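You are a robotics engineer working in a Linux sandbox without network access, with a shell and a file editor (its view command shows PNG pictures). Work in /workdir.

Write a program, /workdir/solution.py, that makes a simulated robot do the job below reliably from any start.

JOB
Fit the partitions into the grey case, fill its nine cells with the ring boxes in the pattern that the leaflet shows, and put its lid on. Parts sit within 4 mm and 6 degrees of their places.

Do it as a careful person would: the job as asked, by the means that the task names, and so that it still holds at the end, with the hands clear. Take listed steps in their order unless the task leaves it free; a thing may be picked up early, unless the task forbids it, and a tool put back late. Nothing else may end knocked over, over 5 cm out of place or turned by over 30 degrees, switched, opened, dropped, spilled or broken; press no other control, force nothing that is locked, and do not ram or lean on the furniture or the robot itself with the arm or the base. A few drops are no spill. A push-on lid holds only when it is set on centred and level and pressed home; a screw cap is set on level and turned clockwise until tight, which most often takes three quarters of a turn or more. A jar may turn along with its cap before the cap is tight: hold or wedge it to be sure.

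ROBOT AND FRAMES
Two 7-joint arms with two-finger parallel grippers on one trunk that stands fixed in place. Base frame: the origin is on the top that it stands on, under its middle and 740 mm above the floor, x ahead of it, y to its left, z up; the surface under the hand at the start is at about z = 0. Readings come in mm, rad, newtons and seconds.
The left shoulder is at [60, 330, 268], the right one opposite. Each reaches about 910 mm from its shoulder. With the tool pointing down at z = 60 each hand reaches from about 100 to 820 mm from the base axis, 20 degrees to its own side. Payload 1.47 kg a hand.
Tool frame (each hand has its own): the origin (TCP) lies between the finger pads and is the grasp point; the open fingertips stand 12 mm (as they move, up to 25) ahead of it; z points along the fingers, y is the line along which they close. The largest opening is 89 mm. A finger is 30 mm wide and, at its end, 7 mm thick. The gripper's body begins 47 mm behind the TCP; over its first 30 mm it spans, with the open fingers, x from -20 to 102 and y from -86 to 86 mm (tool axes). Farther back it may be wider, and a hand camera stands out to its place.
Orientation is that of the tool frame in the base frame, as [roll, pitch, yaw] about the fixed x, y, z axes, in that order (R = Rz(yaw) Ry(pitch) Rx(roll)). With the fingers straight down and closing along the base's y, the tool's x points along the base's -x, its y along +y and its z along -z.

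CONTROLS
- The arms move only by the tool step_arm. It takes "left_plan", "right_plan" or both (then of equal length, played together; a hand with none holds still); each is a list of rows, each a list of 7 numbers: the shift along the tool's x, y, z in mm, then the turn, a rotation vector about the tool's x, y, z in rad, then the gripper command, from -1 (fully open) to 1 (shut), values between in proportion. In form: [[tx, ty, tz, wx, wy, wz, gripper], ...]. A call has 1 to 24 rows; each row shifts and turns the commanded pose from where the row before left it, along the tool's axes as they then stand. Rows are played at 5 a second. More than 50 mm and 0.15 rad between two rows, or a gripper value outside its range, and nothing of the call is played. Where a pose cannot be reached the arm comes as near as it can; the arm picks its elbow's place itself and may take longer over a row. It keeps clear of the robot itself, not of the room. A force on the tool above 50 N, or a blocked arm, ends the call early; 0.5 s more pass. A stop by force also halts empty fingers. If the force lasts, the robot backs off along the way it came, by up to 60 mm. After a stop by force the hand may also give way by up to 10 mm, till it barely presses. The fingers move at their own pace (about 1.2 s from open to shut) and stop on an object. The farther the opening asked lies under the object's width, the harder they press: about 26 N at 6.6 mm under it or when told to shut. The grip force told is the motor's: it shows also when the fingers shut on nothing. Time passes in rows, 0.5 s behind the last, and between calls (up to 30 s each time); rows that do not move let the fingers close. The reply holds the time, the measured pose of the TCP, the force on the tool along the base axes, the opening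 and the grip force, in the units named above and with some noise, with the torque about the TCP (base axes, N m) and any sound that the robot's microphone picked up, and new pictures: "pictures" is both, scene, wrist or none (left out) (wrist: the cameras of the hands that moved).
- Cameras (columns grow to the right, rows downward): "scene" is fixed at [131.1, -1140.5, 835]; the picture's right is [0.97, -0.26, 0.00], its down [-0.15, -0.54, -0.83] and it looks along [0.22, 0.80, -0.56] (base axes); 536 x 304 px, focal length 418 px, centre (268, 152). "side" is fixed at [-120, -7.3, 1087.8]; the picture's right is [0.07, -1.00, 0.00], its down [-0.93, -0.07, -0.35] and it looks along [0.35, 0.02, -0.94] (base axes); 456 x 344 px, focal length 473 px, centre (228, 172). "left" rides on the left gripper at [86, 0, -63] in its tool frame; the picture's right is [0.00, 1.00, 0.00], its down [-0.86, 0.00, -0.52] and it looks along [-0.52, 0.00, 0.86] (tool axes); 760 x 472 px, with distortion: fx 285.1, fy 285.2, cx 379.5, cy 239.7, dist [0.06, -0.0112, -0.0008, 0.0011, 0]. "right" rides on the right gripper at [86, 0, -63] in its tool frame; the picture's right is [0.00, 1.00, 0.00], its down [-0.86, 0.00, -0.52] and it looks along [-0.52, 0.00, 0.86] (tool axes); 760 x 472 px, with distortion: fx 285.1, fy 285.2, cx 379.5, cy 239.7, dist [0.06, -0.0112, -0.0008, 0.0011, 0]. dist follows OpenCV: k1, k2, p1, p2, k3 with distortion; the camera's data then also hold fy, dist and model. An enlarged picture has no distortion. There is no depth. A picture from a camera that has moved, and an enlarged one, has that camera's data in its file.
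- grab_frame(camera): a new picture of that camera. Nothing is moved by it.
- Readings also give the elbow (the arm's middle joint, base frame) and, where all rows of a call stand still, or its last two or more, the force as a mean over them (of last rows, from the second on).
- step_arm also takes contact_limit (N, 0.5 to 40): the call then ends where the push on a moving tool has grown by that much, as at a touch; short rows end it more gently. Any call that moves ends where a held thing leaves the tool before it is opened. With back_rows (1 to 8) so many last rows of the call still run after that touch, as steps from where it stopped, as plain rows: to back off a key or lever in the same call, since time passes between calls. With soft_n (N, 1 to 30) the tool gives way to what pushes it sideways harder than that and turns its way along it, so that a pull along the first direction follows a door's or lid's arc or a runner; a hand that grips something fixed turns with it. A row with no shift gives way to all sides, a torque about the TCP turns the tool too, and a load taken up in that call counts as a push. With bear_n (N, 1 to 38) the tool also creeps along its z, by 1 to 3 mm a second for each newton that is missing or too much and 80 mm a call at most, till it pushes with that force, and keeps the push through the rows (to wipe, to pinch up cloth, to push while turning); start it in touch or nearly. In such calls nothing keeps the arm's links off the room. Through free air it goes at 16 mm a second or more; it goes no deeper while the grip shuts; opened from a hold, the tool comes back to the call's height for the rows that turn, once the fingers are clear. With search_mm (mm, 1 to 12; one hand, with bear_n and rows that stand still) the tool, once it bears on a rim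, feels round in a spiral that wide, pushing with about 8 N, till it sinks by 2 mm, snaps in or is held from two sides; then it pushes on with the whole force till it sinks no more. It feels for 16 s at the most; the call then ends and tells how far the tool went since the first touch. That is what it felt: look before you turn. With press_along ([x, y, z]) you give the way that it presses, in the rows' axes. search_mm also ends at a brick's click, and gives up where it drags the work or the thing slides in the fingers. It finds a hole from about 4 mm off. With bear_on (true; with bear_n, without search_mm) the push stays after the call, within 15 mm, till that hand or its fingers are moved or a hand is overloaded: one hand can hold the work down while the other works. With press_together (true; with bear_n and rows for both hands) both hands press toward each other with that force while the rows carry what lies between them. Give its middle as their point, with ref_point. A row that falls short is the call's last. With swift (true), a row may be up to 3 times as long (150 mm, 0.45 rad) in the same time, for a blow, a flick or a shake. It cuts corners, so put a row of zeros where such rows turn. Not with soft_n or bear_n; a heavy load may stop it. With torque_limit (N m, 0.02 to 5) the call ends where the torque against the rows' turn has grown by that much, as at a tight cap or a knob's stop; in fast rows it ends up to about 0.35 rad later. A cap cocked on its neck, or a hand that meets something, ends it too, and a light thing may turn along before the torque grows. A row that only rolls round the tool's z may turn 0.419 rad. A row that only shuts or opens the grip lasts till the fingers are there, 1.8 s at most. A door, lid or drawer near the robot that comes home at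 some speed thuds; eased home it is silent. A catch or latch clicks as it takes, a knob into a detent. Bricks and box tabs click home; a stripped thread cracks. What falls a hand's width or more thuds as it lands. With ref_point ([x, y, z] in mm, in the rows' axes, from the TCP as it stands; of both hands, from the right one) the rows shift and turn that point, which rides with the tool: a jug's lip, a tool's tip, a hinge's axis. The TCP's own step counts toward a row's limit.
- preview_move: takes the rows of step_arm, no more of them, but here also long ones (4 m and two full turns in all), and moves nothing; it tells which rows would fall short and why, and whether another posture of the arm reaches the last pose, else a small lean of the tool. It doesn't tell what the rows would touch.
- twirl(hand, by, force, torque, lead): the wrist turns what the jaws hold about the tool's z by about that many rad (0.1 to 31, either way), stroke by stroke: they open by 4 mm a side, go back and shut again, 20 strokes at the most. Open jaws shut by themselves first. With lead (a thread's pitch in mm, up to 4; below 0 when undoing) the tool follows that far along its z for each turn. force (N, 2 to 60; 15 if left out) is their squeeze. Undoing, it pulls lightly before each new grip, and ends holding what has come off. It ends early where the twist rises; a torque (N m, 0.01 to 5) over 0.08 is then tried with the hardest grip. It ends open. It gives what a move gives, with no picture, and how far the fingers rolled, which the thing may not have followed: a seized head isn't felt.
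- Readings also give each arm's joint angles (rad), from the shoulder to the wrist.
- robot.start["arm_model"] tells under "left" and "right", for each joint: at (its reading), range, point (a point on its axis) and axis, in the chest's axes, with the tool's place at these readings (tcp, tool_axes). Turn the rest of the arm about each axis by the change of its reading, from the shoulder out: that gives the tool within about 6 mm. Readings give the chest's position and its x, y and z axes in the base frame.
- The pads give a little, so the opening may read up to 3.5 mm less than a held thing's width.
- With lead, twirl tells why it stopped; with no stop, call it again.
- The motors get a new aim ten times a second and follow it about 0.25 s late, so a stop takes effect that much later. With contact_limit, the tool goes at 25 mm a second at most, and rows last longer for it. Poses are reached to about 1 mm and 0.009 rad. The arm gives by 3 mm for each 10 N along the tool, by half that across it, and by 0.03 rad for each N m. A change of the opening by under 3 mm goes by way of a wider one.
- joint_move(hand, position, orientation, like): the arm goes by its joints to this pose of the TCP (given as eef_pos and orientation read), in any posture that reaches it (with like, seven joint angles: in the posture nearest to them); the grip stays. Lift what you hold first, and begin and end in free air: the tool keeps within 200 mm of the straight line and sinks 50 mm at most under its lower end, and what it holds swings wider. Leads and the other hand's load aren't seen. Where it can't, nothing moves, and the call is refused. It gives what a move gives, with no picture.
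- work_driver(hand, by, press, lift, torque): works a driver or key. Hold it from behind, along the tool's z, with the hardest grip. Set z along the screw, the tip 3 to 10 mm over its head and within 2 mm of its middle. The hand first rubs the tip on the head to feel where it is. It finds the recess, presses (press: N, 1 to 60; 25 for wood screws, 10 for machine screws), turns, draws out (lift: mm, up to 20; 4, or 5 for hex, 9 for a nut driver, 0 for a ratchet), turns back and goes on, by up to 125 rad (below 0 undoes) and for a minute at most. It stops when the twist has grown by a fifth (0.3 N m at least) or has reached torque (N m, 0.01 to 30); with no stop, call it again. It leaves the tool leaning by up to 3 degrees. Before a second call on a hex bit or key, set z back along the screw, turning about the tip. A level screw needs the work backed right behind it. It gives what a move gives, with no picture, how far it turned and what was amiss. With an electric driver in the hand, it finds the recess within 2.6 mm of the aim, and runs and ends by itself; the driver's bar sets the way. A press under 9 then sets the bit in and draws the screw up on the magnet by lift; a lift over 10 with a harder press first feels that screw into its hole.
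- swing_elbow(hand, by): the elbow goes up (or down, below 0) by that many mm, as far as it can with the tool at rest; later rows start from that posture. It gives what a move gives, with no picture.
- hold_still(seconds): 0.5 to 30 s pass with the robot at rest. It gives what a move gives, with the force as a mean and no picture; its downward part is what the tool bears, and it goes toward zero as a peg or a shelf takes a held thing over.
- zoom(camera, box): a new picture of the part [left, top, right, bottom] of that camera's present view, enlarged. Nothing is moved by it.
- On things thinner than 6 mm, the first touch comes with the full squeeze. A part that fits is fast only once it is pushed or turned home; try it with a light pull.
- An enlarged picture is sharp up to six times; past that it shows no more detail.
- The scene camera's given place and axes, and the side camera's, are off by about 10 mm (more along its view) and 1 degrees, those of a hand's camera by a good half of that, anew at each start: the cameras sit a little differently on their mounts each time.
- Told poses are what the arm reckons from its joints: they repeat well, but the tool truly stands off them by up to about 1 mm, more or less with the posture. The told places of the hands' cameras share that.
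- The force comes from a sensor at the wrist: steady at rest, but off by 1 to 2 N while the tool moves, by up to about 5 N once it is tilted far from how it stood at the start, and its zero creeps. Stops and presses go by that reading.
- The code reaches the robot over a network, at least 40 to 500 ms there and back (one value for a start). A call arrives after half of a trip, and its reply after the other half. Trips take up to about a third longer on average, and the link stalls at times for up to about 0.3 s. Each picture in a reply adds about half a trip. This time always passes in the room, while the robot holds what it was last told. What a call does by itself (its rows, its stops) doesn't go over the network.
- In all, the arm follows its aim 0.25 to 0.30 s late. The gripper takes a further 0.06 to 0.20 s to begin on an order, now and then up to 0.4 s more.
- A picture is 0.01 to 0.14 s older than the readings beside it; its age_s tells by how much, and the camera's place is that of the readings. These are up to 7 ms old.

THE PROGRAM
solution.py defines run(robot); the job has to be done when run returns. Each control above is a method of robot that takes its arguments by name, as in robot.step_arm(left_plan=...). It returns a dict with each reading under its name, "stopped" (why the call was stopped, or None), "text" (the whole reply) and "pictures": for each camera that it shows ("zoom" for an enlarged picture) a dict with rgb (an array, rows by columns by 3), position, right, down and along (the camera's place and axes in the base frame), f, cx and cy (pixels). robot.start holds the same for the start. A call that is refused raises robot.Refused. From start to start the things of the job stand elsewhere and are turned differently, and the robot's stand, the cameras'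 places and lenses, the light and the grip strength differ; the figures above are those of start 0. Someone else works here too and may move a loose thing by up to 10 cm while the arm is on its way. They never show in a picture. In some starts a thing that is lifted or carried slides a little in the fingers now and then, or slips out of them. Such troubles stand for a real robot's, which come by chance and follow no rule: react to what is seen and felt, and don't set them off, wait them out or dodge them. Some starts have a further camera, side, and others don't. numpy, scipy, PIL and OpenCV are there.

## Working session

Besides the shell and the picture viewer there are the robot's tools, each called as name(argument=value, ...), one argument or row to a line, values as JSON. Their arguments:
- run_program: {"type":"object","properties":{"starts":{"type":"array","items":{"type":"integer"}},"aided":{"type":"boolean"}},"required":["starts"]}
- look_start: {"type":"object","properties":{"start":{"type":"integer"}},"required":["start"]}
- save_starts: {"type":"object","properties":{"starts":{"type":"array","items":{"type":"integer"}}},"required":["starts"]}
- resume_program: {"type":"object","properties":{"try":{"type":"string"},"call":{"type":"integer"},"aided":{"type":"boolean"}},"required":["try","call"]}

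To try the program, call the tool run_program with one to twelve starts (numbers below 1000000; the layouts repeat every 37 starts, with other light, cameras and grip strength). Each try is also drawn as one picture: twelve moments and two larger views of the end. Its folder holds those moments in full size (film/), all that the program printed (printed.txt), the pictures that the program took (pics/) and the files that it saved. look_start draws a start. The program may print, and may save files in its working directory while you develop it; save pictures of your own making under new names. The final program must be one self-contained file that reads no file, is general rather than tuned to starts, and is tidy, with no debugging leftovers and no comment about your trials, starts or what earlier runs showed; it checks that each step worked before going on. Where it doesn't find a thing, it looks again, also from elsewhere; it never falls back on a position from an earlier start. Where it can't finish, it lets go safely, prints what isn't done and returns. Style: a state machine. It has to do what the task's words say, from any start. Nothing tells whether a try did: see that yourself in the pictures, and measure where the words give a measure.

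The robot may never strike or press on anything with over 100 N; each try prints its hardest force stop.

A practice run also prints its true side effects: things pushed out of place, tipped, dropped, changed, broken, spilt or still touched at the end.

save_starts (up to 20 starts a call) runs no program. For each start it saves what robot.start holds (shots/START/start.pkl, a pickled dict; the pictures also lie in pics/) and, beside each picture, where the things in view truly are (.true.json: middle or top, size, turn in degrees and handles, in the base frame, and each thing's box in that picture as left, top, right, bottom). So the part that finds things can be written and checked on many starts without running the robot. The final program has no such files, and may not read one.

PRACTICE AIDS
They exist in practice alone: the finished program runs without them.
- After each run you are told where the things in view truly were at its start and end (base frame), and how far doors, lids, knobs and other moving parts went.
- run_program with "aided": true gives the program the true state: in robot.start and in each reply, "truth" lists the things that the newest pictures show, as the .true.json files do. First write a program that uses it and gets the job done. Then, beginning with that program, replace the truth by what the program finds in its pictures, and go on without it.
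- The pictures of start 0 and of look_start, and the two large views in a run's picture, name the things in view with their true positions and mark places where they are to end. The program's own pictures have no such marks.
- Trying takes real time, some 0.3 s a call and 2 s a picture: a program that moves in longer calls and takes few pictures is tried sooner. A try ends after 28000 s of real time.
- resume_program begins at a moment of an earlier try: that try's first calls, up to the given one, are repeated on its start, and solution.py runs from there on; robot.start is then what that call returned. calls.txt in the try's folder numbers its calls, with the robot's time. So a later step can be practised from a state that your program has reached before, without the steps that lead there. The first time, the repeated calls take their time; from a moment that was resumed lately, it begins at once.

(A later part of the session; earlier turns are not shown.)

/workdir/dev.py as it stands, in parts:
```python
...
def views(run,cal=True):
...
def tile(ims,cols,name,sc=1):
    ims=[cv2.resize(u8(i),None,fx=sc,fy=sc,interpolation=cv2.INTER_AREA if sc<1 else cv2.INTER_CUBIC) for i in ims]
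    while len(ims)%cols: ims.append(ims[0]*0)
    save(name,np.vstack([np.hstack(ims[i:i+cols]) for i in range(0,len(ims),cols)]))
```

```bash
cd /workdir && cat src/g_view.py src/h_fit.py src/i_see.py
```

```text
# ---------------------------------------------------------------- pictures

# The tints of each material, from its sheen to its shade.
TINTS = {"table": [(-0.14, -0.15), (-0.19, -0.18)], "grey": [(0.0, 0.0), (0.02, -0.02)],
         "cream": [(0.05, -0.12), (0.05, -0.18)], "card": [(0.12, -0.24), (0.15, -0.33), (0.17, -0.42)],
         "wood": [(0.16, -0.08), (0.22, -0.14), (0.36, -0.22)], "red": [(0.5, 0.08), (0.9, 0.12)],
         "green": [(-0.4, -0.23), (-0.7, -0.33)], "blue": [(-0.14, 0.28), (-0.35, 0.5)],
         "yellow": [(0.21, -0.8), (0.23, -1.2)]}
BOX_COLOURS = sorted({colour for row in PATTERN for colour in row})


def tint_of(rgb):
    """Red and blue against green, as logarithms: the same in light and in shade."""
    level = np.log(rgb + 3.0)
    return level[..., ::2] - level[..., 1:2]


def share(rgb, *materials):
    """From 0 to 1: how surely each colour is that of one of the materials."""
    tint = tint_of(rgb)
    red, blue = tint[..., 0], tint[..., 1]
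    own, rest = (np.sqrt(functools.reduce(np.minimum, [
        (red - r) ** 2 + (blue - b) ** 2 for name, tints in TINTS.items() if (name in materials) == chosen
        for r, b in tints])) for chosen in (True, False))
    return np.clip(0.5 + (rest - own) / (rest + own + 1e-6), 0, 1)


def white_balance(rgb):
    """Gains that give the green table top its usual tint."""
    small = cv2.resize(rgb, None, fx=0.25, fy=0.25, interpolation=cv2.INTER_AREA).reshape(-1, 3)
    tint = tint_of(small.astype(float))
    green = (np.abs(tint.mean(1) + 0.25) < 0.16) & (tint[:, 0] < -0.02) & (small[:, 1] > 40)
    red, blue = np.exp(np.array(TINTS["table"][0]) - np.median(tint[green], 0)) if green.mean() > 0.02 else (1, 1)
    return np.array([red, 1, blue], np.float32)


class View:
    """A picture of a hand camera, with where it was taken from."""

    def __init__(self, picture, arm):
        if arm.gains is None:
            arm.gains = white_balance(picture["rgb"])
        self.arm, self.tool, self.width = arm, arm.pose, arm.width
        self.rgb = cv2.GaussianBlur(picture["rgb"].astype(np.float32) * arm.gains, (0, 0), 0.7)
        self.rgb *= 100 / max(10.0, np.median(self.rgb[::4, ::4, 1]))
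        left, _, right = np.linalg.svd(np.array([picture["right"], picture["down"], picture["along"]], float).T)
        self.told = pose(picture["position"], left @ right)
        self.focal = np.array([picture["f"], picture.get("fy", picture["f"])])
        self.centre = np.array([picture["cx"], picture["cy"]])
        self.dist = np.array(picture.get("dist", np.zeros(5)), float)

    @property
    def camera(self):
        return self.told @ nudge(self.arm.mount_error)

    @property
    def eye(self):
        return self.camera[:3, 3]

    def pixels(self, points, camera=None):
        """Where the points show; far outside the picture for those that are behind or beside the camera."""
        local = apply(inverse(self.camera if camera is None else camera), points)
        depth = np.maximum(local[..., 2], 1e-3)
        x, y = local[..., 0] / depth, local[..., 1] / depth
        square = np.minimum(x * x + y * y, 3.0)
        k1, k2, p1, p2, k3 = self.dist
        gain = 1 + square * (k1 + square * (k2 + square * k3))
        x, y = np.clip(x, -3, 3), np.clip(y, -3, 3)
        return np.stack([x * gain + 2 * p1 * x * y + p2 * (square + 2 * x * x),
                         y * gain + 2 * p2 * x * y + p1 * (square + 2 * y * y)], -1) * self.focal + self.centre

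    def rays(self, pixels):
        matrix = np.array([[self.focal[0], 0, self.centre[0]], [0, self.focal[1], self.centre[1]], [0, 0, 1]])
        flat = cv2.undistortPoints(np.asarray(pixels, float).reshape(-1, 1, 2), matrix, self.dist)[:, 0]
        return np.column_stack([flat, np.ones(len(flat))]) @ self.camera[:3, :3].T

    def on_level(self, pixels, z):
        """Where the pixels' rays meet the level z; nan for those that do not go down."""
        rays = self.rays(pixels)
        return self.eye + rays * ((z - self.eye[2]) / np.where(rays[:, 2] < -0.05, rays[:, 2], np.nan))[:, None]

    def clear(self):
        """1 where the picture shows something other than the hand's own fingers."""
        balls = moved_balls(self.tool, hull_balls(self.width)[:8] + (0, 0, 0, 8))
        near = np.zeros(self.rgb.shape[:2], np.uint8)
        for ball, pixel in zip(balls, self.pixels(balls[:, :3])):
            radius = self.focal[0] * 1.5 * ball[3] / np.linalg.norm(ball[:3] - self.eye)
            cv2.circle(near, tuple(int(value) for value in pixel), int(radius), 1, -1)
        smooth = cv2.blur(self.rgb, (3, 3))
        brightest = smooth.max(2)
        dark = (brightest < 52) & (brightest - smooth.min(2) < 5 + 0.1 * brightest)
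        fingers = cv2.morphologyEx(near & dark, cv2.MORPH_CLOSE, np.ones((3, 3)))
        return 1 - cv2.dilate(cv2.morphologyEx(fingers, cv2.MORPH_OPEN, np.ones((5, 5))), np.ones((5, 5))).astype(np.float32)

    def at(self, pixels):
        """The colours at an array of pixels, and which of them are in clear view."""
        grid = pixels.reshape(-1, pixels.shape[-2], 2).astype(np.float32)
        colours = cv2.remap(self.rgb, grid, None, cv2.INTER_LINEAR).reshape(pixels.shape[:-1] + (3,))
        return colours, cv2.remap(self.clear, grid, None, cv2.INTER_LINEAR).reshape(pixels.shape[:-1]) > 0.99

    def sample(self, points):
        return self.at(self.pixels(points))


class Sheet:
    """A grid on a level plane: rows run along x, columns along y."""

    def __init__(self, centre, half, step):
        self.step = step
        offsets = [np.arange(-h, h + 0.01, step) for h in np.broadcast_to(half, 2)]
        self.points = np.stack([*np.meshgrid(*offsets, indexing="ij"), np.zeros([len(o) for o in offsets])], -1) + centre

    def peaks(self, score, least, spacing):
        """Row and column of the local maxima, the highest first."""
        size = int(spacing / self.step) | 1
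        found = np.argwhere((score >= cv2.dilate(score, np.ones((size, size)))) & (score > least))
        return [tuple(cell) for cell in found[np.argsort(-score[tuple(found.T)])]]

    def layers(self, views, z, *cues):
        """What each cue says of the plane at height z, from the view that sees each cell most steeply; 0 where unseen."""
        points = self.points + UP * z
        colours, steepest = np.zeros(points.shape, np.float32), np.full(points.shape[:2], 0.4)
        for view in views:
            seen, clear = view.sample(points)
            steep = (view.eye[2] - z) / np.linalg.norm(points - view.eye, axis=2) * clear
            colours[steep > steepest] = seen[steep > steepest]
            steepest = np.maximum(steep, steepest)
        return [(cue(colours) * (steepest > 0.4)).astype(np.float32) for cue in cues]

    def match(self, patches, yaws, least, spacing):
        """Places where a pattern fits, as (score, pose), the best first.

        A patch is a layer, a weight and rectangles (x, y, half x, half y) over which the layer's mean is taken."""
        reach = max(math.hypot(abs(x) + half_x, abs(y) + half_y) for _, _, parts in patches for x, y, half_x, half_y in parts)
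        offsets = Sheet((0, 0, 0), self.step * math.ceil(reach / self.step), self.step).points
        scores = []
        for yaw in yaws:
            local, total = offsets @ rot((0, 0, yaw)), 0
            for layer, weight, parts in patches:
                kernel = sum(np.clip(0.5 + (half_x - np.abs(local[..., 0] - x)) / self.step, 0, 1)
                             * np.clip(0.5 + (half_y - np.abs(local[..., 1] - y)) / self.step, 0, 1)
                             for x, y, half_x, half_y in parts)
                total = total + cv2.filter2D(layer, -1, weight * kernel / kernel.sum(), borderType=cv2.BORDER_CONSTANT)
            scores.append(total)
        best, turn = np.max(scores, 0), np.argmax(scores, 0)
        return [(best[cell], flat_pose(*self.points[cell], yaws[turn[cell]])) for cell in self.peaks(best, least, spacing)]


def frame_patch(half_x, half_y, width):
    """The four rectangles of a band that lies round a rectangle."""
    return [(side * (half_x + width / 2), 0, width / 2, half_y) for side in (1, -1)] + [
        (0, side * (half_y + width / 2), half_x, width / 2) for side in (1, -1)]


# ---------------------------------------------------------------- fitting edges

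class Edge:
    """A straight edge in a thing's frame. Across it, toward out, its cue falls; with no cue any step counts."""

    def __init__(self, a, b, out, cue, spacing=5.0, weight=1.0):
        a, b = np.asarray(a, float), np.asarray(b, float)
        self.along = (b - a) / np.linalg.norm(b - a)
        trim = min(2.5, 0.35 * np.linalg.norm(b - a)) * self.along
        self.points = line_points(a + trim, b - trim, spacing)
        self.out, self.cue, self.weight = np.asarray(out, float), cue, weight

    def find(self, view, place, reach):
        """For the points in clear view: the points, the pixels of the nearby step (nan for none), the normals."""
        points = apply(place, self.points)
        pixels, ahead, beside = view.pixels(points + np.array([(0, 0, 0), self.along, self.out])[:, None] @ place[:3, :3].T)
        tangents = (ahead - pixels) / np.maximum(np.linalg.norm(ahead - pixels, axis=1, keepdims=True), 1e-6)
        normals = tangents[:, ::-1] * (1, -1)
        normals *= np.sign(((beside - pixels) * normals).sum(1, keepdims=True))
        offsets = np.arange(-reach - 1.5, reach + 1.6, 0.5)
        lanes = np.array([-1.0, 0.0, 1.0])[:, None, None, None] * tangents[:, None]
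        colours, clear = view.at(pixels[:, None] + normals[:, None] * offsets[:, None] + lanes)
        colours, clear = colours.mean(0), clear.all(0)
        if self.cue is None:
            fall = np.linalg.norm(colours[:, :-4] - colours[:, 4:], axis=2) / 2
        else:
            level = self.cue(colours)
            fall = level[:, :-4] - level[:, 4:]
        fall = fall * (clear[:, :-4] & clear[:, 4:])
        rows, peak = np.arange(len(fall)), (fall * np.exp(-0.5 * (offsets[2:-2] / reach) ** 2))[:, 1:-1].argmax(1) + 1
        before, top, after = (fall[rows, peak + i] for i in (-1, 0, 1))
        offset = offsets[peak + 2] + np.clip(0.25 * (before - after) / np.minimum(before - 2 * top + after, -1e-6), -1, 1)
        found = pixels + normals * np.where((top > 5) & (top > 0.97 * np.maximum(before, after)), offset, np.nan)[:, None]
        shown = clear[:, len(offsets) // 2]
        return self.points[shown], found[shown], normals[shown]


class Fit:
    """The pose at which a model's edges fall on those in the pictures.

    model(eye) gives the edges to be seen from a point of the thing's frame. loose tells how far the pose may be off
    along and about its own axes. With calibrate, the camera's seat on its hand is fitted as well."""

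    MOUNT_LOOSE = np.array([6.0, 6.0, 6.0, 0.012, 0.012, 0.012])

    def __init__(self, views, model, start, loose, reaches=(8, 4, 2), calibrate=False):
        self.pose, self.change = start, np.zeros(6)
        arm = views[0].arm
        spread = np.r_[loose, self.MOUNT_LOOSE if calibrate else []]
        free = spread > 0
        values = np.r_[self.change, arm.mount_error if calibrate else []]
        for reach in reaches:
            self.found = [(view, edge, *edge.find(view, self.pose, reach))
                          for view in views for edge in model(apply(inverse(self.pose), view.eye))]
            batches = self.batches(views)

            def misses(scaled, scale=max(0.5, reach / 5)):
                values[free] = scaled * spread[free]
                place = start @ nudge(values[:6])
                parts = [scaled]
                for view, points, pixels, normals, weights in batches:
                    camera = view.told @ nudge(values[6:]) if calibrate else None
                    miss = ((view.pixels(apply(place, points), camera) - pixels) * normals).sum(1) / scale
                    parts.append(weights * np.sign(miss) * np.sqrt(np.log1p(miss ** 2)))
                return np.concatenate(parts)

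            if free.any():
                misses(least_squares(misses, values[free] / spread[free], method="lm", xtol=1e-3, ftol=1e-4, max_nfev=200).x)
            self.pose, self.change = start @ nudge(values[:6]), values[:6].copy()
            if calibrate:
                arm.mount_error = values[6:].copy()

    def batches(self, views):
        batches = []
        for view in views:
            columns = [(points, pixels, normals, np.full(len(points), edge.weight))
                       for source, edge, points, pixels, normals in self.found if source is view]
            if columns:
                columns = [np.concatenate(column) for column in zip(*columns)]
                batches.append((view, *(column[np.isfinite(columns[1][:, 0])] for column in columns)))
        return batches

    def support(self, chosen=lambda edge: True, within=1.5):
        """Of the chosen edges: how many points have a step where the model puts them, and how many are in view."""
        hits = shown = 0
        for view, edge, points, pixels, normals in self.found:
            if chosen(edge) and len(points):
                miss = ((view.pixels(apply(self.pose, points)) - pixels) * normals).sum(1)
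                hits, shown = hits + int((np.abs(miss) < within).sum()), shown + len(points)
        return hits, shown

    def quality(self, least=10, within=1.5):
        hits, shown = self.support(within=within)
        return hits / max(shown, least)


def of(*materials):
    return lambda rgb: 40 * share(rgb, *materials)


def mix(red, green, blue):
    return lambda rgb: rgb @ np.array([red, green, blue], np.float32)


def ring(corners, cue, sign=1, **options):
    """The edges of a level polygon round the origin whose corners run anticlockwise."""
    return [Edge(a, b, sign * np.cross(b - a, UP) / np.linalg.norm(b - a), cue, **options)
            for a, b in zip(corners, np.roll(corners, -1, 0))]


def outline(half, cue, eye, spacing=5.0):
    """The edges of a block that stand against the background."""
    edges, axes = [], np.eye(3)
    for i, side_j, side_k in itertools.product(range(3), (1, -1), (1, -1)):
        j, k = (i + 1) % 3, (i + 2) % 3
        if (side_j * eye[j] > half[j]) != (side_k * eye[k] > half[k]):
            out = side_j * axes[j] + side_k * axes[k]
            edges.append(Edge((out - axes[i]) * half, (out + axes[i]) * half, out, cue, spacing,
                              weight=2.0 if half[i] < 2 else 1.0))
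    return edges


# ---------------------------------------------------------------- finding things

ON_TABLE = np.array([15.0, 15.0, 0, 0, 0, 0.15])


def paper(rgb):
    return share(rgb, "grey", "cream") * np.clip((rgb[..., 1] - 70) / 30, 0, 1)


def signed(cue):
    return lambda rgb: 2 * cue(rgb) - 1


def bare_table(rgb):
    return (np.abs(tint_of(rgb) - np.mean(TINTS["table"], 0)).max(-1) < 0.075) * (rgb[..., 1] > 25) * 1.0


def sheet_under(views, step, reach=520):
    eyes = np.array([view.eye for view in views]) * (1, 1, 0)
    return Sheet((eyes.max(0) + eyes.min(0)) / 2, (eyes.max(0) - eyes.min(0))[:2] / 2 + reach, step)


def table_reach(view):
    """How far ahead and to the left bare table top is seen: there is no wall before that."""
    small = cv2.resize(view.rgb, None, fx=0.5, fy=0.5, interpolation=cv2.INTER_AREA)
    bare = cv2.morphologyEx(bare_table(cv2.blur(small, (3, 3))).astype(np.uint8), cv2.MORPH_OPEN, np.ones((7, 7)))
    points = view.on_level(np.argwhere(bare)[:, ::-1] * 2 + 0.5, 0) if bare.any() else np.zeros((0, 3))
    points = points[np.linalg.norm(points - view.eye, axis=1) < 2.6 * view.eye[2]]
    return np.sort(points[:, :2], 0)[-12] if len(points) > 100 else np.full(2, -math.inf)


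def case_edges(eye):
    """The outer edge of the rim, but not where the wall under it shows as a sliver that would blur it."""
    edges = ring(rectangle(*CASE_HALF, CASE_RIM), mix(0, 0, 1), spacing=7)
    return [edge for edge in edges if not 0.012 < (eye - edge.points[0]) @ edge.out / (eye[2] - CASE_RIM) < 0.12 + eye[2] / 1500]


def find_case(views):
    """The empty case: a pale floor in a wooden holder on the table."""
    sheet = sheet_under(views, 4.0)
    pale, = sheet.layers(views, CASE_RIM / 2, signed(paper))
    wood, bare = sheet.layers(views, HOLDER_TOP, lambda rgb: share(rgb, "wood"), signed(bare_table))
    patches = [(pale, 1.0, [(0, 0, *(CASE_HALF - 10))]), (wood, 1.0, frame_patch(*CASE_HALF, 12)),
               (bare, 0.5, frame_patch(*(HOLDER_HALF + 4), 12))]
    for _, place in sheet.match(patches, np.radians(np.arange(-84, 91, 6)), 0.7, 150)[:3]:
        view = min(views, key=lambda view: np.linalg.norm(view.pixels(place[:3, 3]) - view.centre + (0, 60)))
        fit = Fit([view], case_edges, place, ON_TABLE + (0, 0, 6, 0.02, 0.02, 0), (10, 6, 3, 2))
        if fit.quality(50) > 0.5:
            return flat_pose(*place_on_level(view, fit.pose, 0), wrap(yaw_of(fit.pose), math.pi))
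    return None


def place_on_level(view, place, z):
    """The point at height z on the line from the camera through the pose."""
    return view.eye + (place[:3, 3] - view.eye) * (z - view.eye[2]) / (place[2, 3] - view.eye[2])


def find_leaflets(views):
    """The feet of the leaflet stands that face the robot: bare table in front and at both sides, paper behind."""
    sheet = sheet_under(views, 4.0)
    pale, bare = sheet.layers(views, 0, signed(paper), signed(bare_table))
    half = LEAFLET_HALF_WIDTH
    patches = [(pale, 1.0, [(12, 0, 10, half)]), (pale, -0.5, [(-7, 0, 5, half)]), (bare, 0.3, [(-12, 0, 10, half)]),
               (pale, 0.3, [(8, side * (half - 12), 6, 10) for side in (1, -1)]),
               (pale, -0.3, [(6, side * (half + 16), 6, 10) for side in (1, -1)])]
    return sheet.match(patches, np.radians(np.arange(-24, 25, 2)), 0.9, 300)
```

```bash
cd /workdir && cat e6.py dev.py tools.py mk3.sh
```

```text
import pickle, time
class Aided:
    def __init__(self, robot):
        self.robot=robot; self.rd=dict(robot.start)
        self.arms=[Arm(robot,h,self.rd) for h in ('left','right')]
        self.t=Table(); self.log=[]
        t=self.t; T=robot.start['truth']
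        if not any(x['name']=='trade case' for x in T):
            T=T+[dict(name='trade case',centre=[315,390,13],yaw=-90),dict(name='case leaflet',centre=[574,470,133],yaw=-90)]
        for x in T:
            c=x['centre']; a=math.radians(x['yaw'])
            if x['name']=='trade case': t.case=flat_pose(c[0],c[1],0,a+math.pi/2)
            elif x['name']=='case leaflet': t.leaflets.append(flat_pose(c[0],c[1],0,a+math.pi/2)@pose((-96,0,0)))
        t.left_wall=t.case[1,3]+595; t.far_wall=t.case[0,3]+375
        t.leaflets.append(t.case@pose((175,-715,0)))
        self.absorb(T)
    def conv(self,x):
        n=x['name']; c=x['centre']; a=math.radians(x['yaw'])
        if 'partition' in n: return Part(n.split()[0],flat_pose(*c,a))
        if 'ring box' in n: return Part('box',flat_pose(*c,a),n.split()[0])
        if 'lid' in n: return Part('lid',flat_pose(c[0],c[1],c[2]-10,a))
    def absorb(self,T):
        for x in T:
            p=self.conv(x)
            if p and not any(str(q)==str(p) and np.linalg.norm(q.pose[:3,3]-p.pose[:3,3])<30 for q in self.t.parts): self.t.parts.append(p)
    def other(self,a): return self.arms[self.arms[0] is a]
    def st(self,tag,a):
        p=a.pose
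        if tag in ('closed','lowered') and p[2,3]<65 and abs(a.width-39.3)<0.5: return
        print(f"  {tag} {a.name[0]} t{self.rd['t']:.0f}",p[:3,3].round(1),'err',(p[:3,3]-a.aim[:3,3]).round(1),'F',a.reading('contact_force'),'T',a.reading('wrist_torque'),'w',a.width,(self.rd['stopped'] or '')[:150],[l for l in self.rd['text'].split('\n') if 'sound' in l.lower() or 'heard' in l.lower()])
    def look(self,a,label,part=None):
        r=self.robot.grab_frame(camera=a.name); p=r['pictures'][a.name]
        self.log.append(dict(label=label,arm=a.name,tool=a.pose,width=a.width,truth=r['truth'],cam={k:v for k,v in p.items() if k!='rgb'},part=part and str(part),expect=part and part.pose))
        pickle.dump(self.log,open('log.pkl','wb'))
        return r['truth']
    def near(self,T,part,at):
        c=[(np.linalg.norm(p.pose[:3,3]-at[:3,3]),i,p,x) for i,x in enumerate(T) for p in [self.conv(x)] if p and str(p)==str(part)]
        if not c: return None,None
        _,_,p,x=min(c); q=p.pose
        if abs(wrap(yaw_of(q)-yaw_of(at)))>math.pi/2: q=q@flat_pose(0,0,0,math.pi)
        return q,x
    def travel(self,a,q,without=None):
        sp=space_for(a,self.other(a),self.t,without=without); t0=time.time()
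        way=sp.route(a.joints,q)
        if way is None: print('NO ROUTE',a.joints,q); raise Trouble('no route')
        legs=[l for s,g in zip([a.joints]+way,way) for l in a.legs(s,g)]
        if len(legs)>1 or time.time()-t0>1: print('  legs',len(legs),f'{time.time()-t0:.1f}s')
        for l in legs:
            try: ok=a.joint_move(l)
            except self.robot.Refused as e: print('REFUSED',e,a.joints.round(2),l.round(2)); raise Trouble('refused')
            if not ok: self.st('JM STOP',a); return False
            if np.abs(a.joints-l).max()>0.4: print('  posture differs',a.joints.round(2),l.round(2))
        return True
    def park(self,a):
        if np.abs(a.joints-a.parking).max()>0.3: self.travel(a,a.parking)
    def view(self,a,point,h,yaws,label,lean=0):
        sp=space_for(a,self.other(a),self.t); c=[]
        for y in yaws:
            d=np.array([math.cos(y),math.sin(y),0]); T=pose(np.r_[point[:2],h]-d*(0.36*(h+63)-86),tool_down(y,lean))
            if finger_gap(T,(a.width,),self.t.things()+self.t.stands())>12: c+=sp.best_postures(T,a.joints,1)
        if not c: print('no view',label,a.name); return
        self.travel(a,min(c,key=lambda x:x[0])[1]); self.absorb(self.look(a,label))
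    def go(self):
        t=self.t; L,R=self.arms
        self.park(L)
        c=t.case[:3,3]
        for a in (R,L):
            self.park(self.other(a))
            b=math.atan2(c[1]-a.chain.shoulder[1],c[0]-a.chain.shoulder[0])
            for y,h in ((0,290),(math.pi/2,180),(-math.pi/2,180),(0,120)): self.view(a,c,h,[y],'calib')
            for p in ([(-30,-270),(-200,-50)] if a is R else [(-200,200),(50,300)]): self.view(a,c[:2]+p,290,np.arange(8)*math.pi/4,'survey')
        print('parts',len(t.parts))
        for seat in t.seats:
            for attempt in range(4):
                try:
                    if self.do(seat): break
                except Trouble as e:
                    print('TROUBLE',e)
                    if 'lost' in str(e) or 'route' in str(e) or 'refused' in str(e): return
            else: return
    def do(self,seat):
        t=self.t; best=None
        for p in t.parts:
            if seat.takes(p) and not t.seat_of(p):
                best=best_transfer(self.arms,t,p,both_ways(t.case@seat.local),best.cost if best else math.inf) or best
        if not best: print('no plan',seat); return False
        a,p,g=best.arm,best.part,best.grasp; self.arms.sort(key=lambda x:x is not a)
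        print(seat,a.name,f'cost {best.cost:.1f} lean {math.degrees(math.acos(-g.local[2,2])):.0f} width {g.width}',p.pose[:3,3])
        self.park(self.other(a)); a.grip(g.opening); self.travel(a,best.over_part)
        q,x=self.near(self.look(a,'over',p),p,p.pose)
        if q is None: print('  NOT SEEN'); self.view(a,p.pose[:3,3],290,np.arange(8)*math.pi/4,'search'); t.parts.remove(p); return False
        d=apart(q,p.pose); p.pose=q
        if d[0]>3 or d[1]>0.05: print('  MOVED',d,x); return False
        pick=p.pose@g.local
        if not a.glide(pick,step=10,contact_limit=6): self.st('HIT',a); print(self.near(self.look(a,'hit',p),p,p.pose)[1]); a.glide(raised(a.aim,70)); return False
        q,x=self.near(self.look(a,'down',p),p,p.pose)
        if q is None or apart(q,p.pose)[0]>3: print('  MOVED LATE',x); a.glide(raised(a.aim,70)); p.pose=p.pose if q is None else q; return False
        a.grip(0); self.st('closed',a)
        held=inverse(a.pose)@p.pose
        ok=a.glide(raised(pick,58 if p.kind!='lid' else 65),step=10,contact_limit=15)
        def inhand(label):
            T=self.look(a,label,p); e=a.pose@held; q,x=self.near(T,p,e)
            if x: print('   ',label,'off',(inverse(e)@q)[:3,3].round(1),round(math.degrees(wrap(yaw_of(q)-yaw_of(e))),1),'tilt',x['tilt'],x['foot_top_z'],x['size'] if x['tilt'] else '')
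            else: print('   ',label,'not seen')
            return q
        if not ok: self.st('LIFT STOP',a)
        inhand('lifted')
        a.load=moved_balls(held,block_balls(p.half))
        if ok: ok=self.travel(a,best.over_goal,without=p)
        if not ok:
            print(self.rd['text']); a.note(self.robot.hold_still(seconds=1)); inhand('lost'); a.load=a.load[:0]; a.grip(MAX_OPENING); a.glide(raised(a.aim,80)); q,x=self.near(self.look(a,'lost2',p),p,a.pose); print(x)
            if x and x['tilt']<5: p.pose=q; return False
            raise Trouble('lost')
        goal=best.goal; drop=goal@inverse(held)
        clear={'box':26,'lid':30}.get(p.kind,28)
        a.glide(raised(drop,clear if p.kind!='box' else 45),step=10,contact_limit=6)
        q=inhand('hover')
        if q is not None:
            e=a.pose@held; off=q[:3,3]-e[:3,3]
            if np.linalg.norm(off)>1.5: print('  SLID',off); drop=shifted(drop,-off); a.glide(raised(drop,clear))
        ok=a.glide(raised(drop,-4),step=3,contact_limit=5); self.st('lowered',a); gap=a.pose[2,3]-drop[2,3]; print('    gap',round(gap,1))
        if p.kind=='lid':
            inhand('lowered')
            a.play([np.zeros(6)]*8,bear_n=20); a.aim=a.pose; self.st('pressed',a); print('    gap',a.pose[2,3]-drop[2,3]); inhand('pressed')
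        a.load=a.load[:0]; a.grip(g.width+7); a.glide(raised(a.aim,60),step=15)
        p.pose=goal; seat.part=p
        q,x=self.near(self.look(a,'placed',p),p,goal)
        print('    placed',x and ((inverse(goal)@q)[:3,3].round(1),x['yaw'],x['tilt'],x['foot_top_z']))
        return True
class Timed:
    def __init__(s,r): s.r=r; s.T={}; s.start=r.start; s.Refused=r.Refused; s.t=0
    def __getattr__(s,n):
        def f(**k):
            t=time.time(); r=getattr(s.r,n)(**k); a=s.T.setdefault(n,[0,0,0]); a[0]+=1; a[1]+=time.time()-t
            if 't' in r: a[2]+=r['t']-s.t; s.t=r['t']
            return r
        return f
def run(robot):
    robot=Timed(robot); t0=time.time()
    np.set_printoptions(precision=2,suppress=True,linewidth=200)
    Aided(robot).go()
    print(robot.T,time.time()-t0,time.process_time())
import os; os.environ['OMP_NUM_THREADS']='1'; os.environ['OPENBLAS_NUM_THREADS']='1'
from tools import *
import time,sys
src('abcdefghi',g=globals())
np.set_printoptions(precision=2,suppress=True,linewidth=200)
RUNS=['009_start0','010_start2','010_start6','010_start7','010_start15','010_start16','010_start20']
class FakeArm:
    def __init__(s,name): s.name=name; s.gains=None; s.mount_error=np.zeros(6)
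def views(run,cal=True):
    arms={h:FakeArm(h) for h in ('left','right')}; L=runlog(run)
    if cal and os.path.exists(f'/workdir/runs/{run}/cal.pkl'):
        for h,m in pickle.load(open(f'/workdir/runs/{run}/cal.pkl','rb')).items(): arms[h].mount_error=m
    for r in L:
        a=arms[r['arm']]
        def mk(r=r,a=a):
            a.pose=r['tool']; a.width=r['width']; return View(dict(r['cam'],rgb=pic(r['file'])['rgb']),a)
        r['view']=mk
        if a.gains is None: mk()
    return L
def start_views(i):
    s,T=load(i); out=[]
    for h in ('left','right'):
        a=FakeArm(h); a.pose=pose(s[h+'_eef_pos'],Rotation.from_euler('xyz',s[h+'_orientation']).as_matrix()); a.width=88.8
        out.append(View(s['pictures'][h],a))
    return out,T
def true_part(x):
    n=x['name']; c=x['centre']; a=math.radians(x['yaw'])
    if 'partition' in n: return Part(n.split()[0],flat_pose(*c,a))
    if 'ring box' in n: return Part('box',flat_pose(*c,a),n.split()[0])
    if 'window lid' in n: return Part('lid',flat_pose(c[0],c[1],c[2]-10,a))
def true_case(T):
    for x in T:
        if x['name']=='trade case': return flat_pose(*x['centre'][:2],0,math.radians(x['yaw']+90))
def u8(x): return np.clip(x,0,255).astype(np.uint8)
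def tile(ims,cols,name,sc=1):
    ims=[cv2.resize(u8(i),None,fx=sc,fy=sc,interpolation=cv2.INTER_AREA if sc<1 else cv2.INTER_CUBIC) for i in ims]
    while len(ims)%cols: ims.append(ims[0]*0)
    save(name,np.vstack([np.hstack(ims[i:i+cols]) for i in range(0,len(ims),cols)]))
import pickle, json, glob, numpy as np, cv2
def load(i):
    s=pickle.load(open(f'/workdir/shots/{i}/start.pkl','rb'))
    th={}
    T=[]
    for f in glob.glob(f'/workdir/shots/{i}/pics/*.true.json'):
        for t in json.load(open(f))['things']:
            k=(t['name'],tuple(t['centre']))
            if k not in th:
                th[k]=t; T.append(t)
    return s,T
def save(name,rgb):
    cv2.imwrite('/workdir/tmp/'+name, cv2.cvtColor(np.ascontiguousarray(rgb),cv2.COLOR_RGB2BGR))
def proj(cam,P):
    P=np.asarray(P,float); d=P-np.asarray(cam['position'])
    z=d@np.asarray(cam['along']); z=np.where(z<1,np.nan,z)
    x=d@np.asarray(cam['right'])/z; y=d@np.asarray(cam['down'])/z
    if 'dist' in cam:
        k1,k2,p1,p2,k3=cam['dist']; r2=x*x+y*y; r2=np.where(r2>3.2,np.nan,r2); k=1+k1*r2+k2*r2**2+k3*r2**3
        x,y=x*k+2*p1*x*y+p2*(r2+2*x*x), y*k+p1*(r2+2*y*y)+2*p2*x*y
    return np.stack([cam['f']*x+cam['cx'],cam.get('fy',cam['f'])*y+cam['cy']],-1)
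def warp(cam,O,U,V,w,h):
    u,v=np.meshgrid(np.arange(w),np.arange(h))
    P=np.asarray(O)+u[...,None]*np.asarray(U)+v[...,None]*np.asarray(V)
    q=np.nan_to_num(proj(cam,P),nan=-10).astype(np.float32)
    return cv2.remap(cam['rgb'],q[...,0],q[...,1],cv2.INTER_CUBIC)
def pic(path):
    c=json.load(open(path+'.json')); c['rgb']=cv2.cvtColor(cv2.imread(path+'.png'),cv2.COLOR_BGR2RGB)
    for k in ('position','right','down','along'): c[k]=np.array(c[k])
    return c
def runlog(run):
    import os
    d='/workdir/runs/'+run
    L=pickle.load(open(d+'/log.pkl','rb'))
    F=[(f[:-5],json.load(open(f))) for f in sorted(glob.glob(d+'/pics/*.json')) if 'true' not in f and not os.path.basename(f).startswith('000')]
    F=[f for f in F if 'zoom' not in f[0]]
    assert len(F)==len(L),(len(F),len(L))
    for r,(f,j) in zip(L,F): r['file']=f
    return L
def src(*names,g=None):
    for f in sorted(glob.glob('/workdir/src/*.py')):
        if f.split('/')[-1][0] in names[0]: exec(compile(open(f).read(),f,'exec'),g)
cat src/a_geom.py src/b_kin.py src/c_room.py src/d_arm.py src/e_parts.py src/f_plan.py $1 > solution.py
```

View /workdir/start0/pics/000_scene.png

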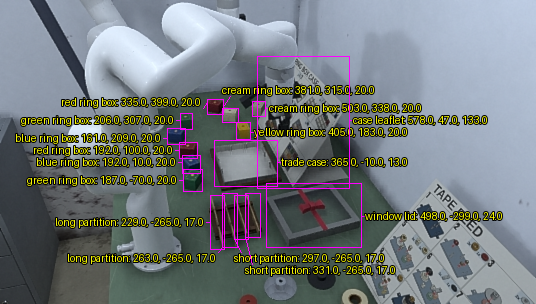

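```bash
cd /workdir && cat > t_d.py <<'E'
from dev import *
L=views('010_start2')
print([(i,r['label'],r['arm'][0],r['part']) for i,r in enumerate(L)])
ims=[r['view']().rgb*1.2 for r in L if r['label'] in('calib','survey')]
tile(ims,3,'a.png',0.65)
print(L[0]['truth'][0]); print([x['name'] for x in L[0]['truth']])
E
python3 t_d.py
```

```text
[(0, 'calib', 'r', None), (1, 'calib', 'r', None), (2, 'calib', 'r', None), (3, 'calib', 'r', None), (4, 'survey', 'r', None), (5, 'survey', 'r', None), (6, 'calib', 'l', None), (7, 'calib', 'l', None), (8, 'calib', 'l', None), (9, 'calib', 'l', None), (10, 'survey', 'l', None), (11, 'survey', 'l', None), (12, 'over', 'l', 'long partition'), (13, 'down', 'l', 'long partition'), (14, 'lifted', 'l', 'long partition'), (15, 'hover', 'l', 'long partition'), (16, 'placed', 'l', 'long partition'), (17, 'over', 'l', 'long partition'), (18, 'down', 'l', 'long partition'), (19, 'lifted', 'l', 'long partition'), (20, 'hover', 'l', 'long partition'), (21, 'placed', 'l', 'long partition'), (22, 'over', 'r', 'short partition'), (23, 'down', 'r', 'short partition'), (24, 'lifted', 'r', 'short partition'), (25, 'hover', 'r', 'short partition'), (26, 'placed', 'r', 'short partition'), (27, 'over', 'r', 'short partition'), (28, 'down', 'r', 'short partition'), (29, 'lifted', 'r', 'short partition'), (30, 'hover', 'r', 'short partition'), (31, 'placed', 'r', 'short partition'), (32, 'over', 'r', 'blue ring box'), (33, 'down', 'r', 'blue ring box'), (34, 'lifted', 'r', 'blue ring box'), (35, 'hover', 'r', 'blue ring box'), (36, 'placed', 'r', 'blue ring box'), (37, 'over', 'r', 'green ring box'), (38, 'down', 'r', 'green ring box'), (39, 'lifted', 'r', 'green ring box'), (40, 'hover', 'r', 'green ring box'), (41, 'placed', 'r', 'green ring box'), (42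, 'over', 'r', 'red ring box'), (43, 'down', 'r', 'red ring box'), (44, 'lifted', 'r', 'red ring box'), (45, 'hover', 'r', 'red ring box'), (46, 'placed', 'r', 'red ring box'), (47, 'over', 'r', 'cream ring box'), (48, 'down', 'r', 'cream ring box'), (49, 'lifted', 'r', 'cream ring box'), (50, 'hover', 'r', 'cream ring box'), (51, 'placed', 'r', 'cream ring box'), (52, 'over', 'r', 'yellow ring box'), (53, 'down', 'r', 'yellow ring box'), (54, 'lifted', 'r', 'yellow ring box'), (55, 'hover', 'r', 'yellow ring box'), (56, 'placed', 'r', 'yellow ring box'), (57, 'over', 'r', 'cream ring box'), (58, 'down', 'r', 'cream ring box'), (59, 'lifted', 'r', 'cream ring box'), (60, 'hover', 'r', 'cream ring box'), (61, 'placed', 'r', 'cream ring box'), (62, 'over', 'r', 'red ring box'), (63, 'down', 'r', 'red ring box'), (64, 'lifted', 'r', 'red ring box'), (65, 'hover', 'r', 'red ring box'), (66, 'placed', 'r', 'red ring box'), (67, 'over', 'r', 'green ring box'), (68, 'down', 'r', 'green ring box'), (69, 'lifted', 'r', 'green ring box'), (70, 'hover', 'r', 'green ring box'), (71, 'placed', 'r', 'green ring box'), (72, 'over', 'r', 'blue ring box'), (73, 'down', 'r', 'blue ring box'), (74, 'lifted', 'r', 'blue ring box'), (75, 'hover', 'r', 'blue ring box'), (76, 'placed', 'r', 'blue ring box'), (77, 'over', 'r', 'lid'), (78, 'down', 'r', 'lid'), (79, 'lifted', 'r', 'lid'), (80, 'hover', 'r', 'lid'), (81, 'lowered', 'r', 'lid'), (82, 'pressed', 'r', 'lid'), (83, 'placed', 'r', 'lid')]
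{'name': 'long partition', 'centre': [229.0, -365.0, 17.0], 'size': [199.0, 3.0, 22.0], 'yaw': -90.0, 'tilt': 0, 'foot_top_z': [6.0, 28.0]}
['long partition', 'short partition', 'long partition', 'short partition', 'red ring box', 'green ring box', 'blue ring box', 'cream ring box', 'yellow ring box', 'cream ring box', 'blue ring box', 'green ring box', 'red ring box', 'window lid', 'trade case', 'case leaflet']
```

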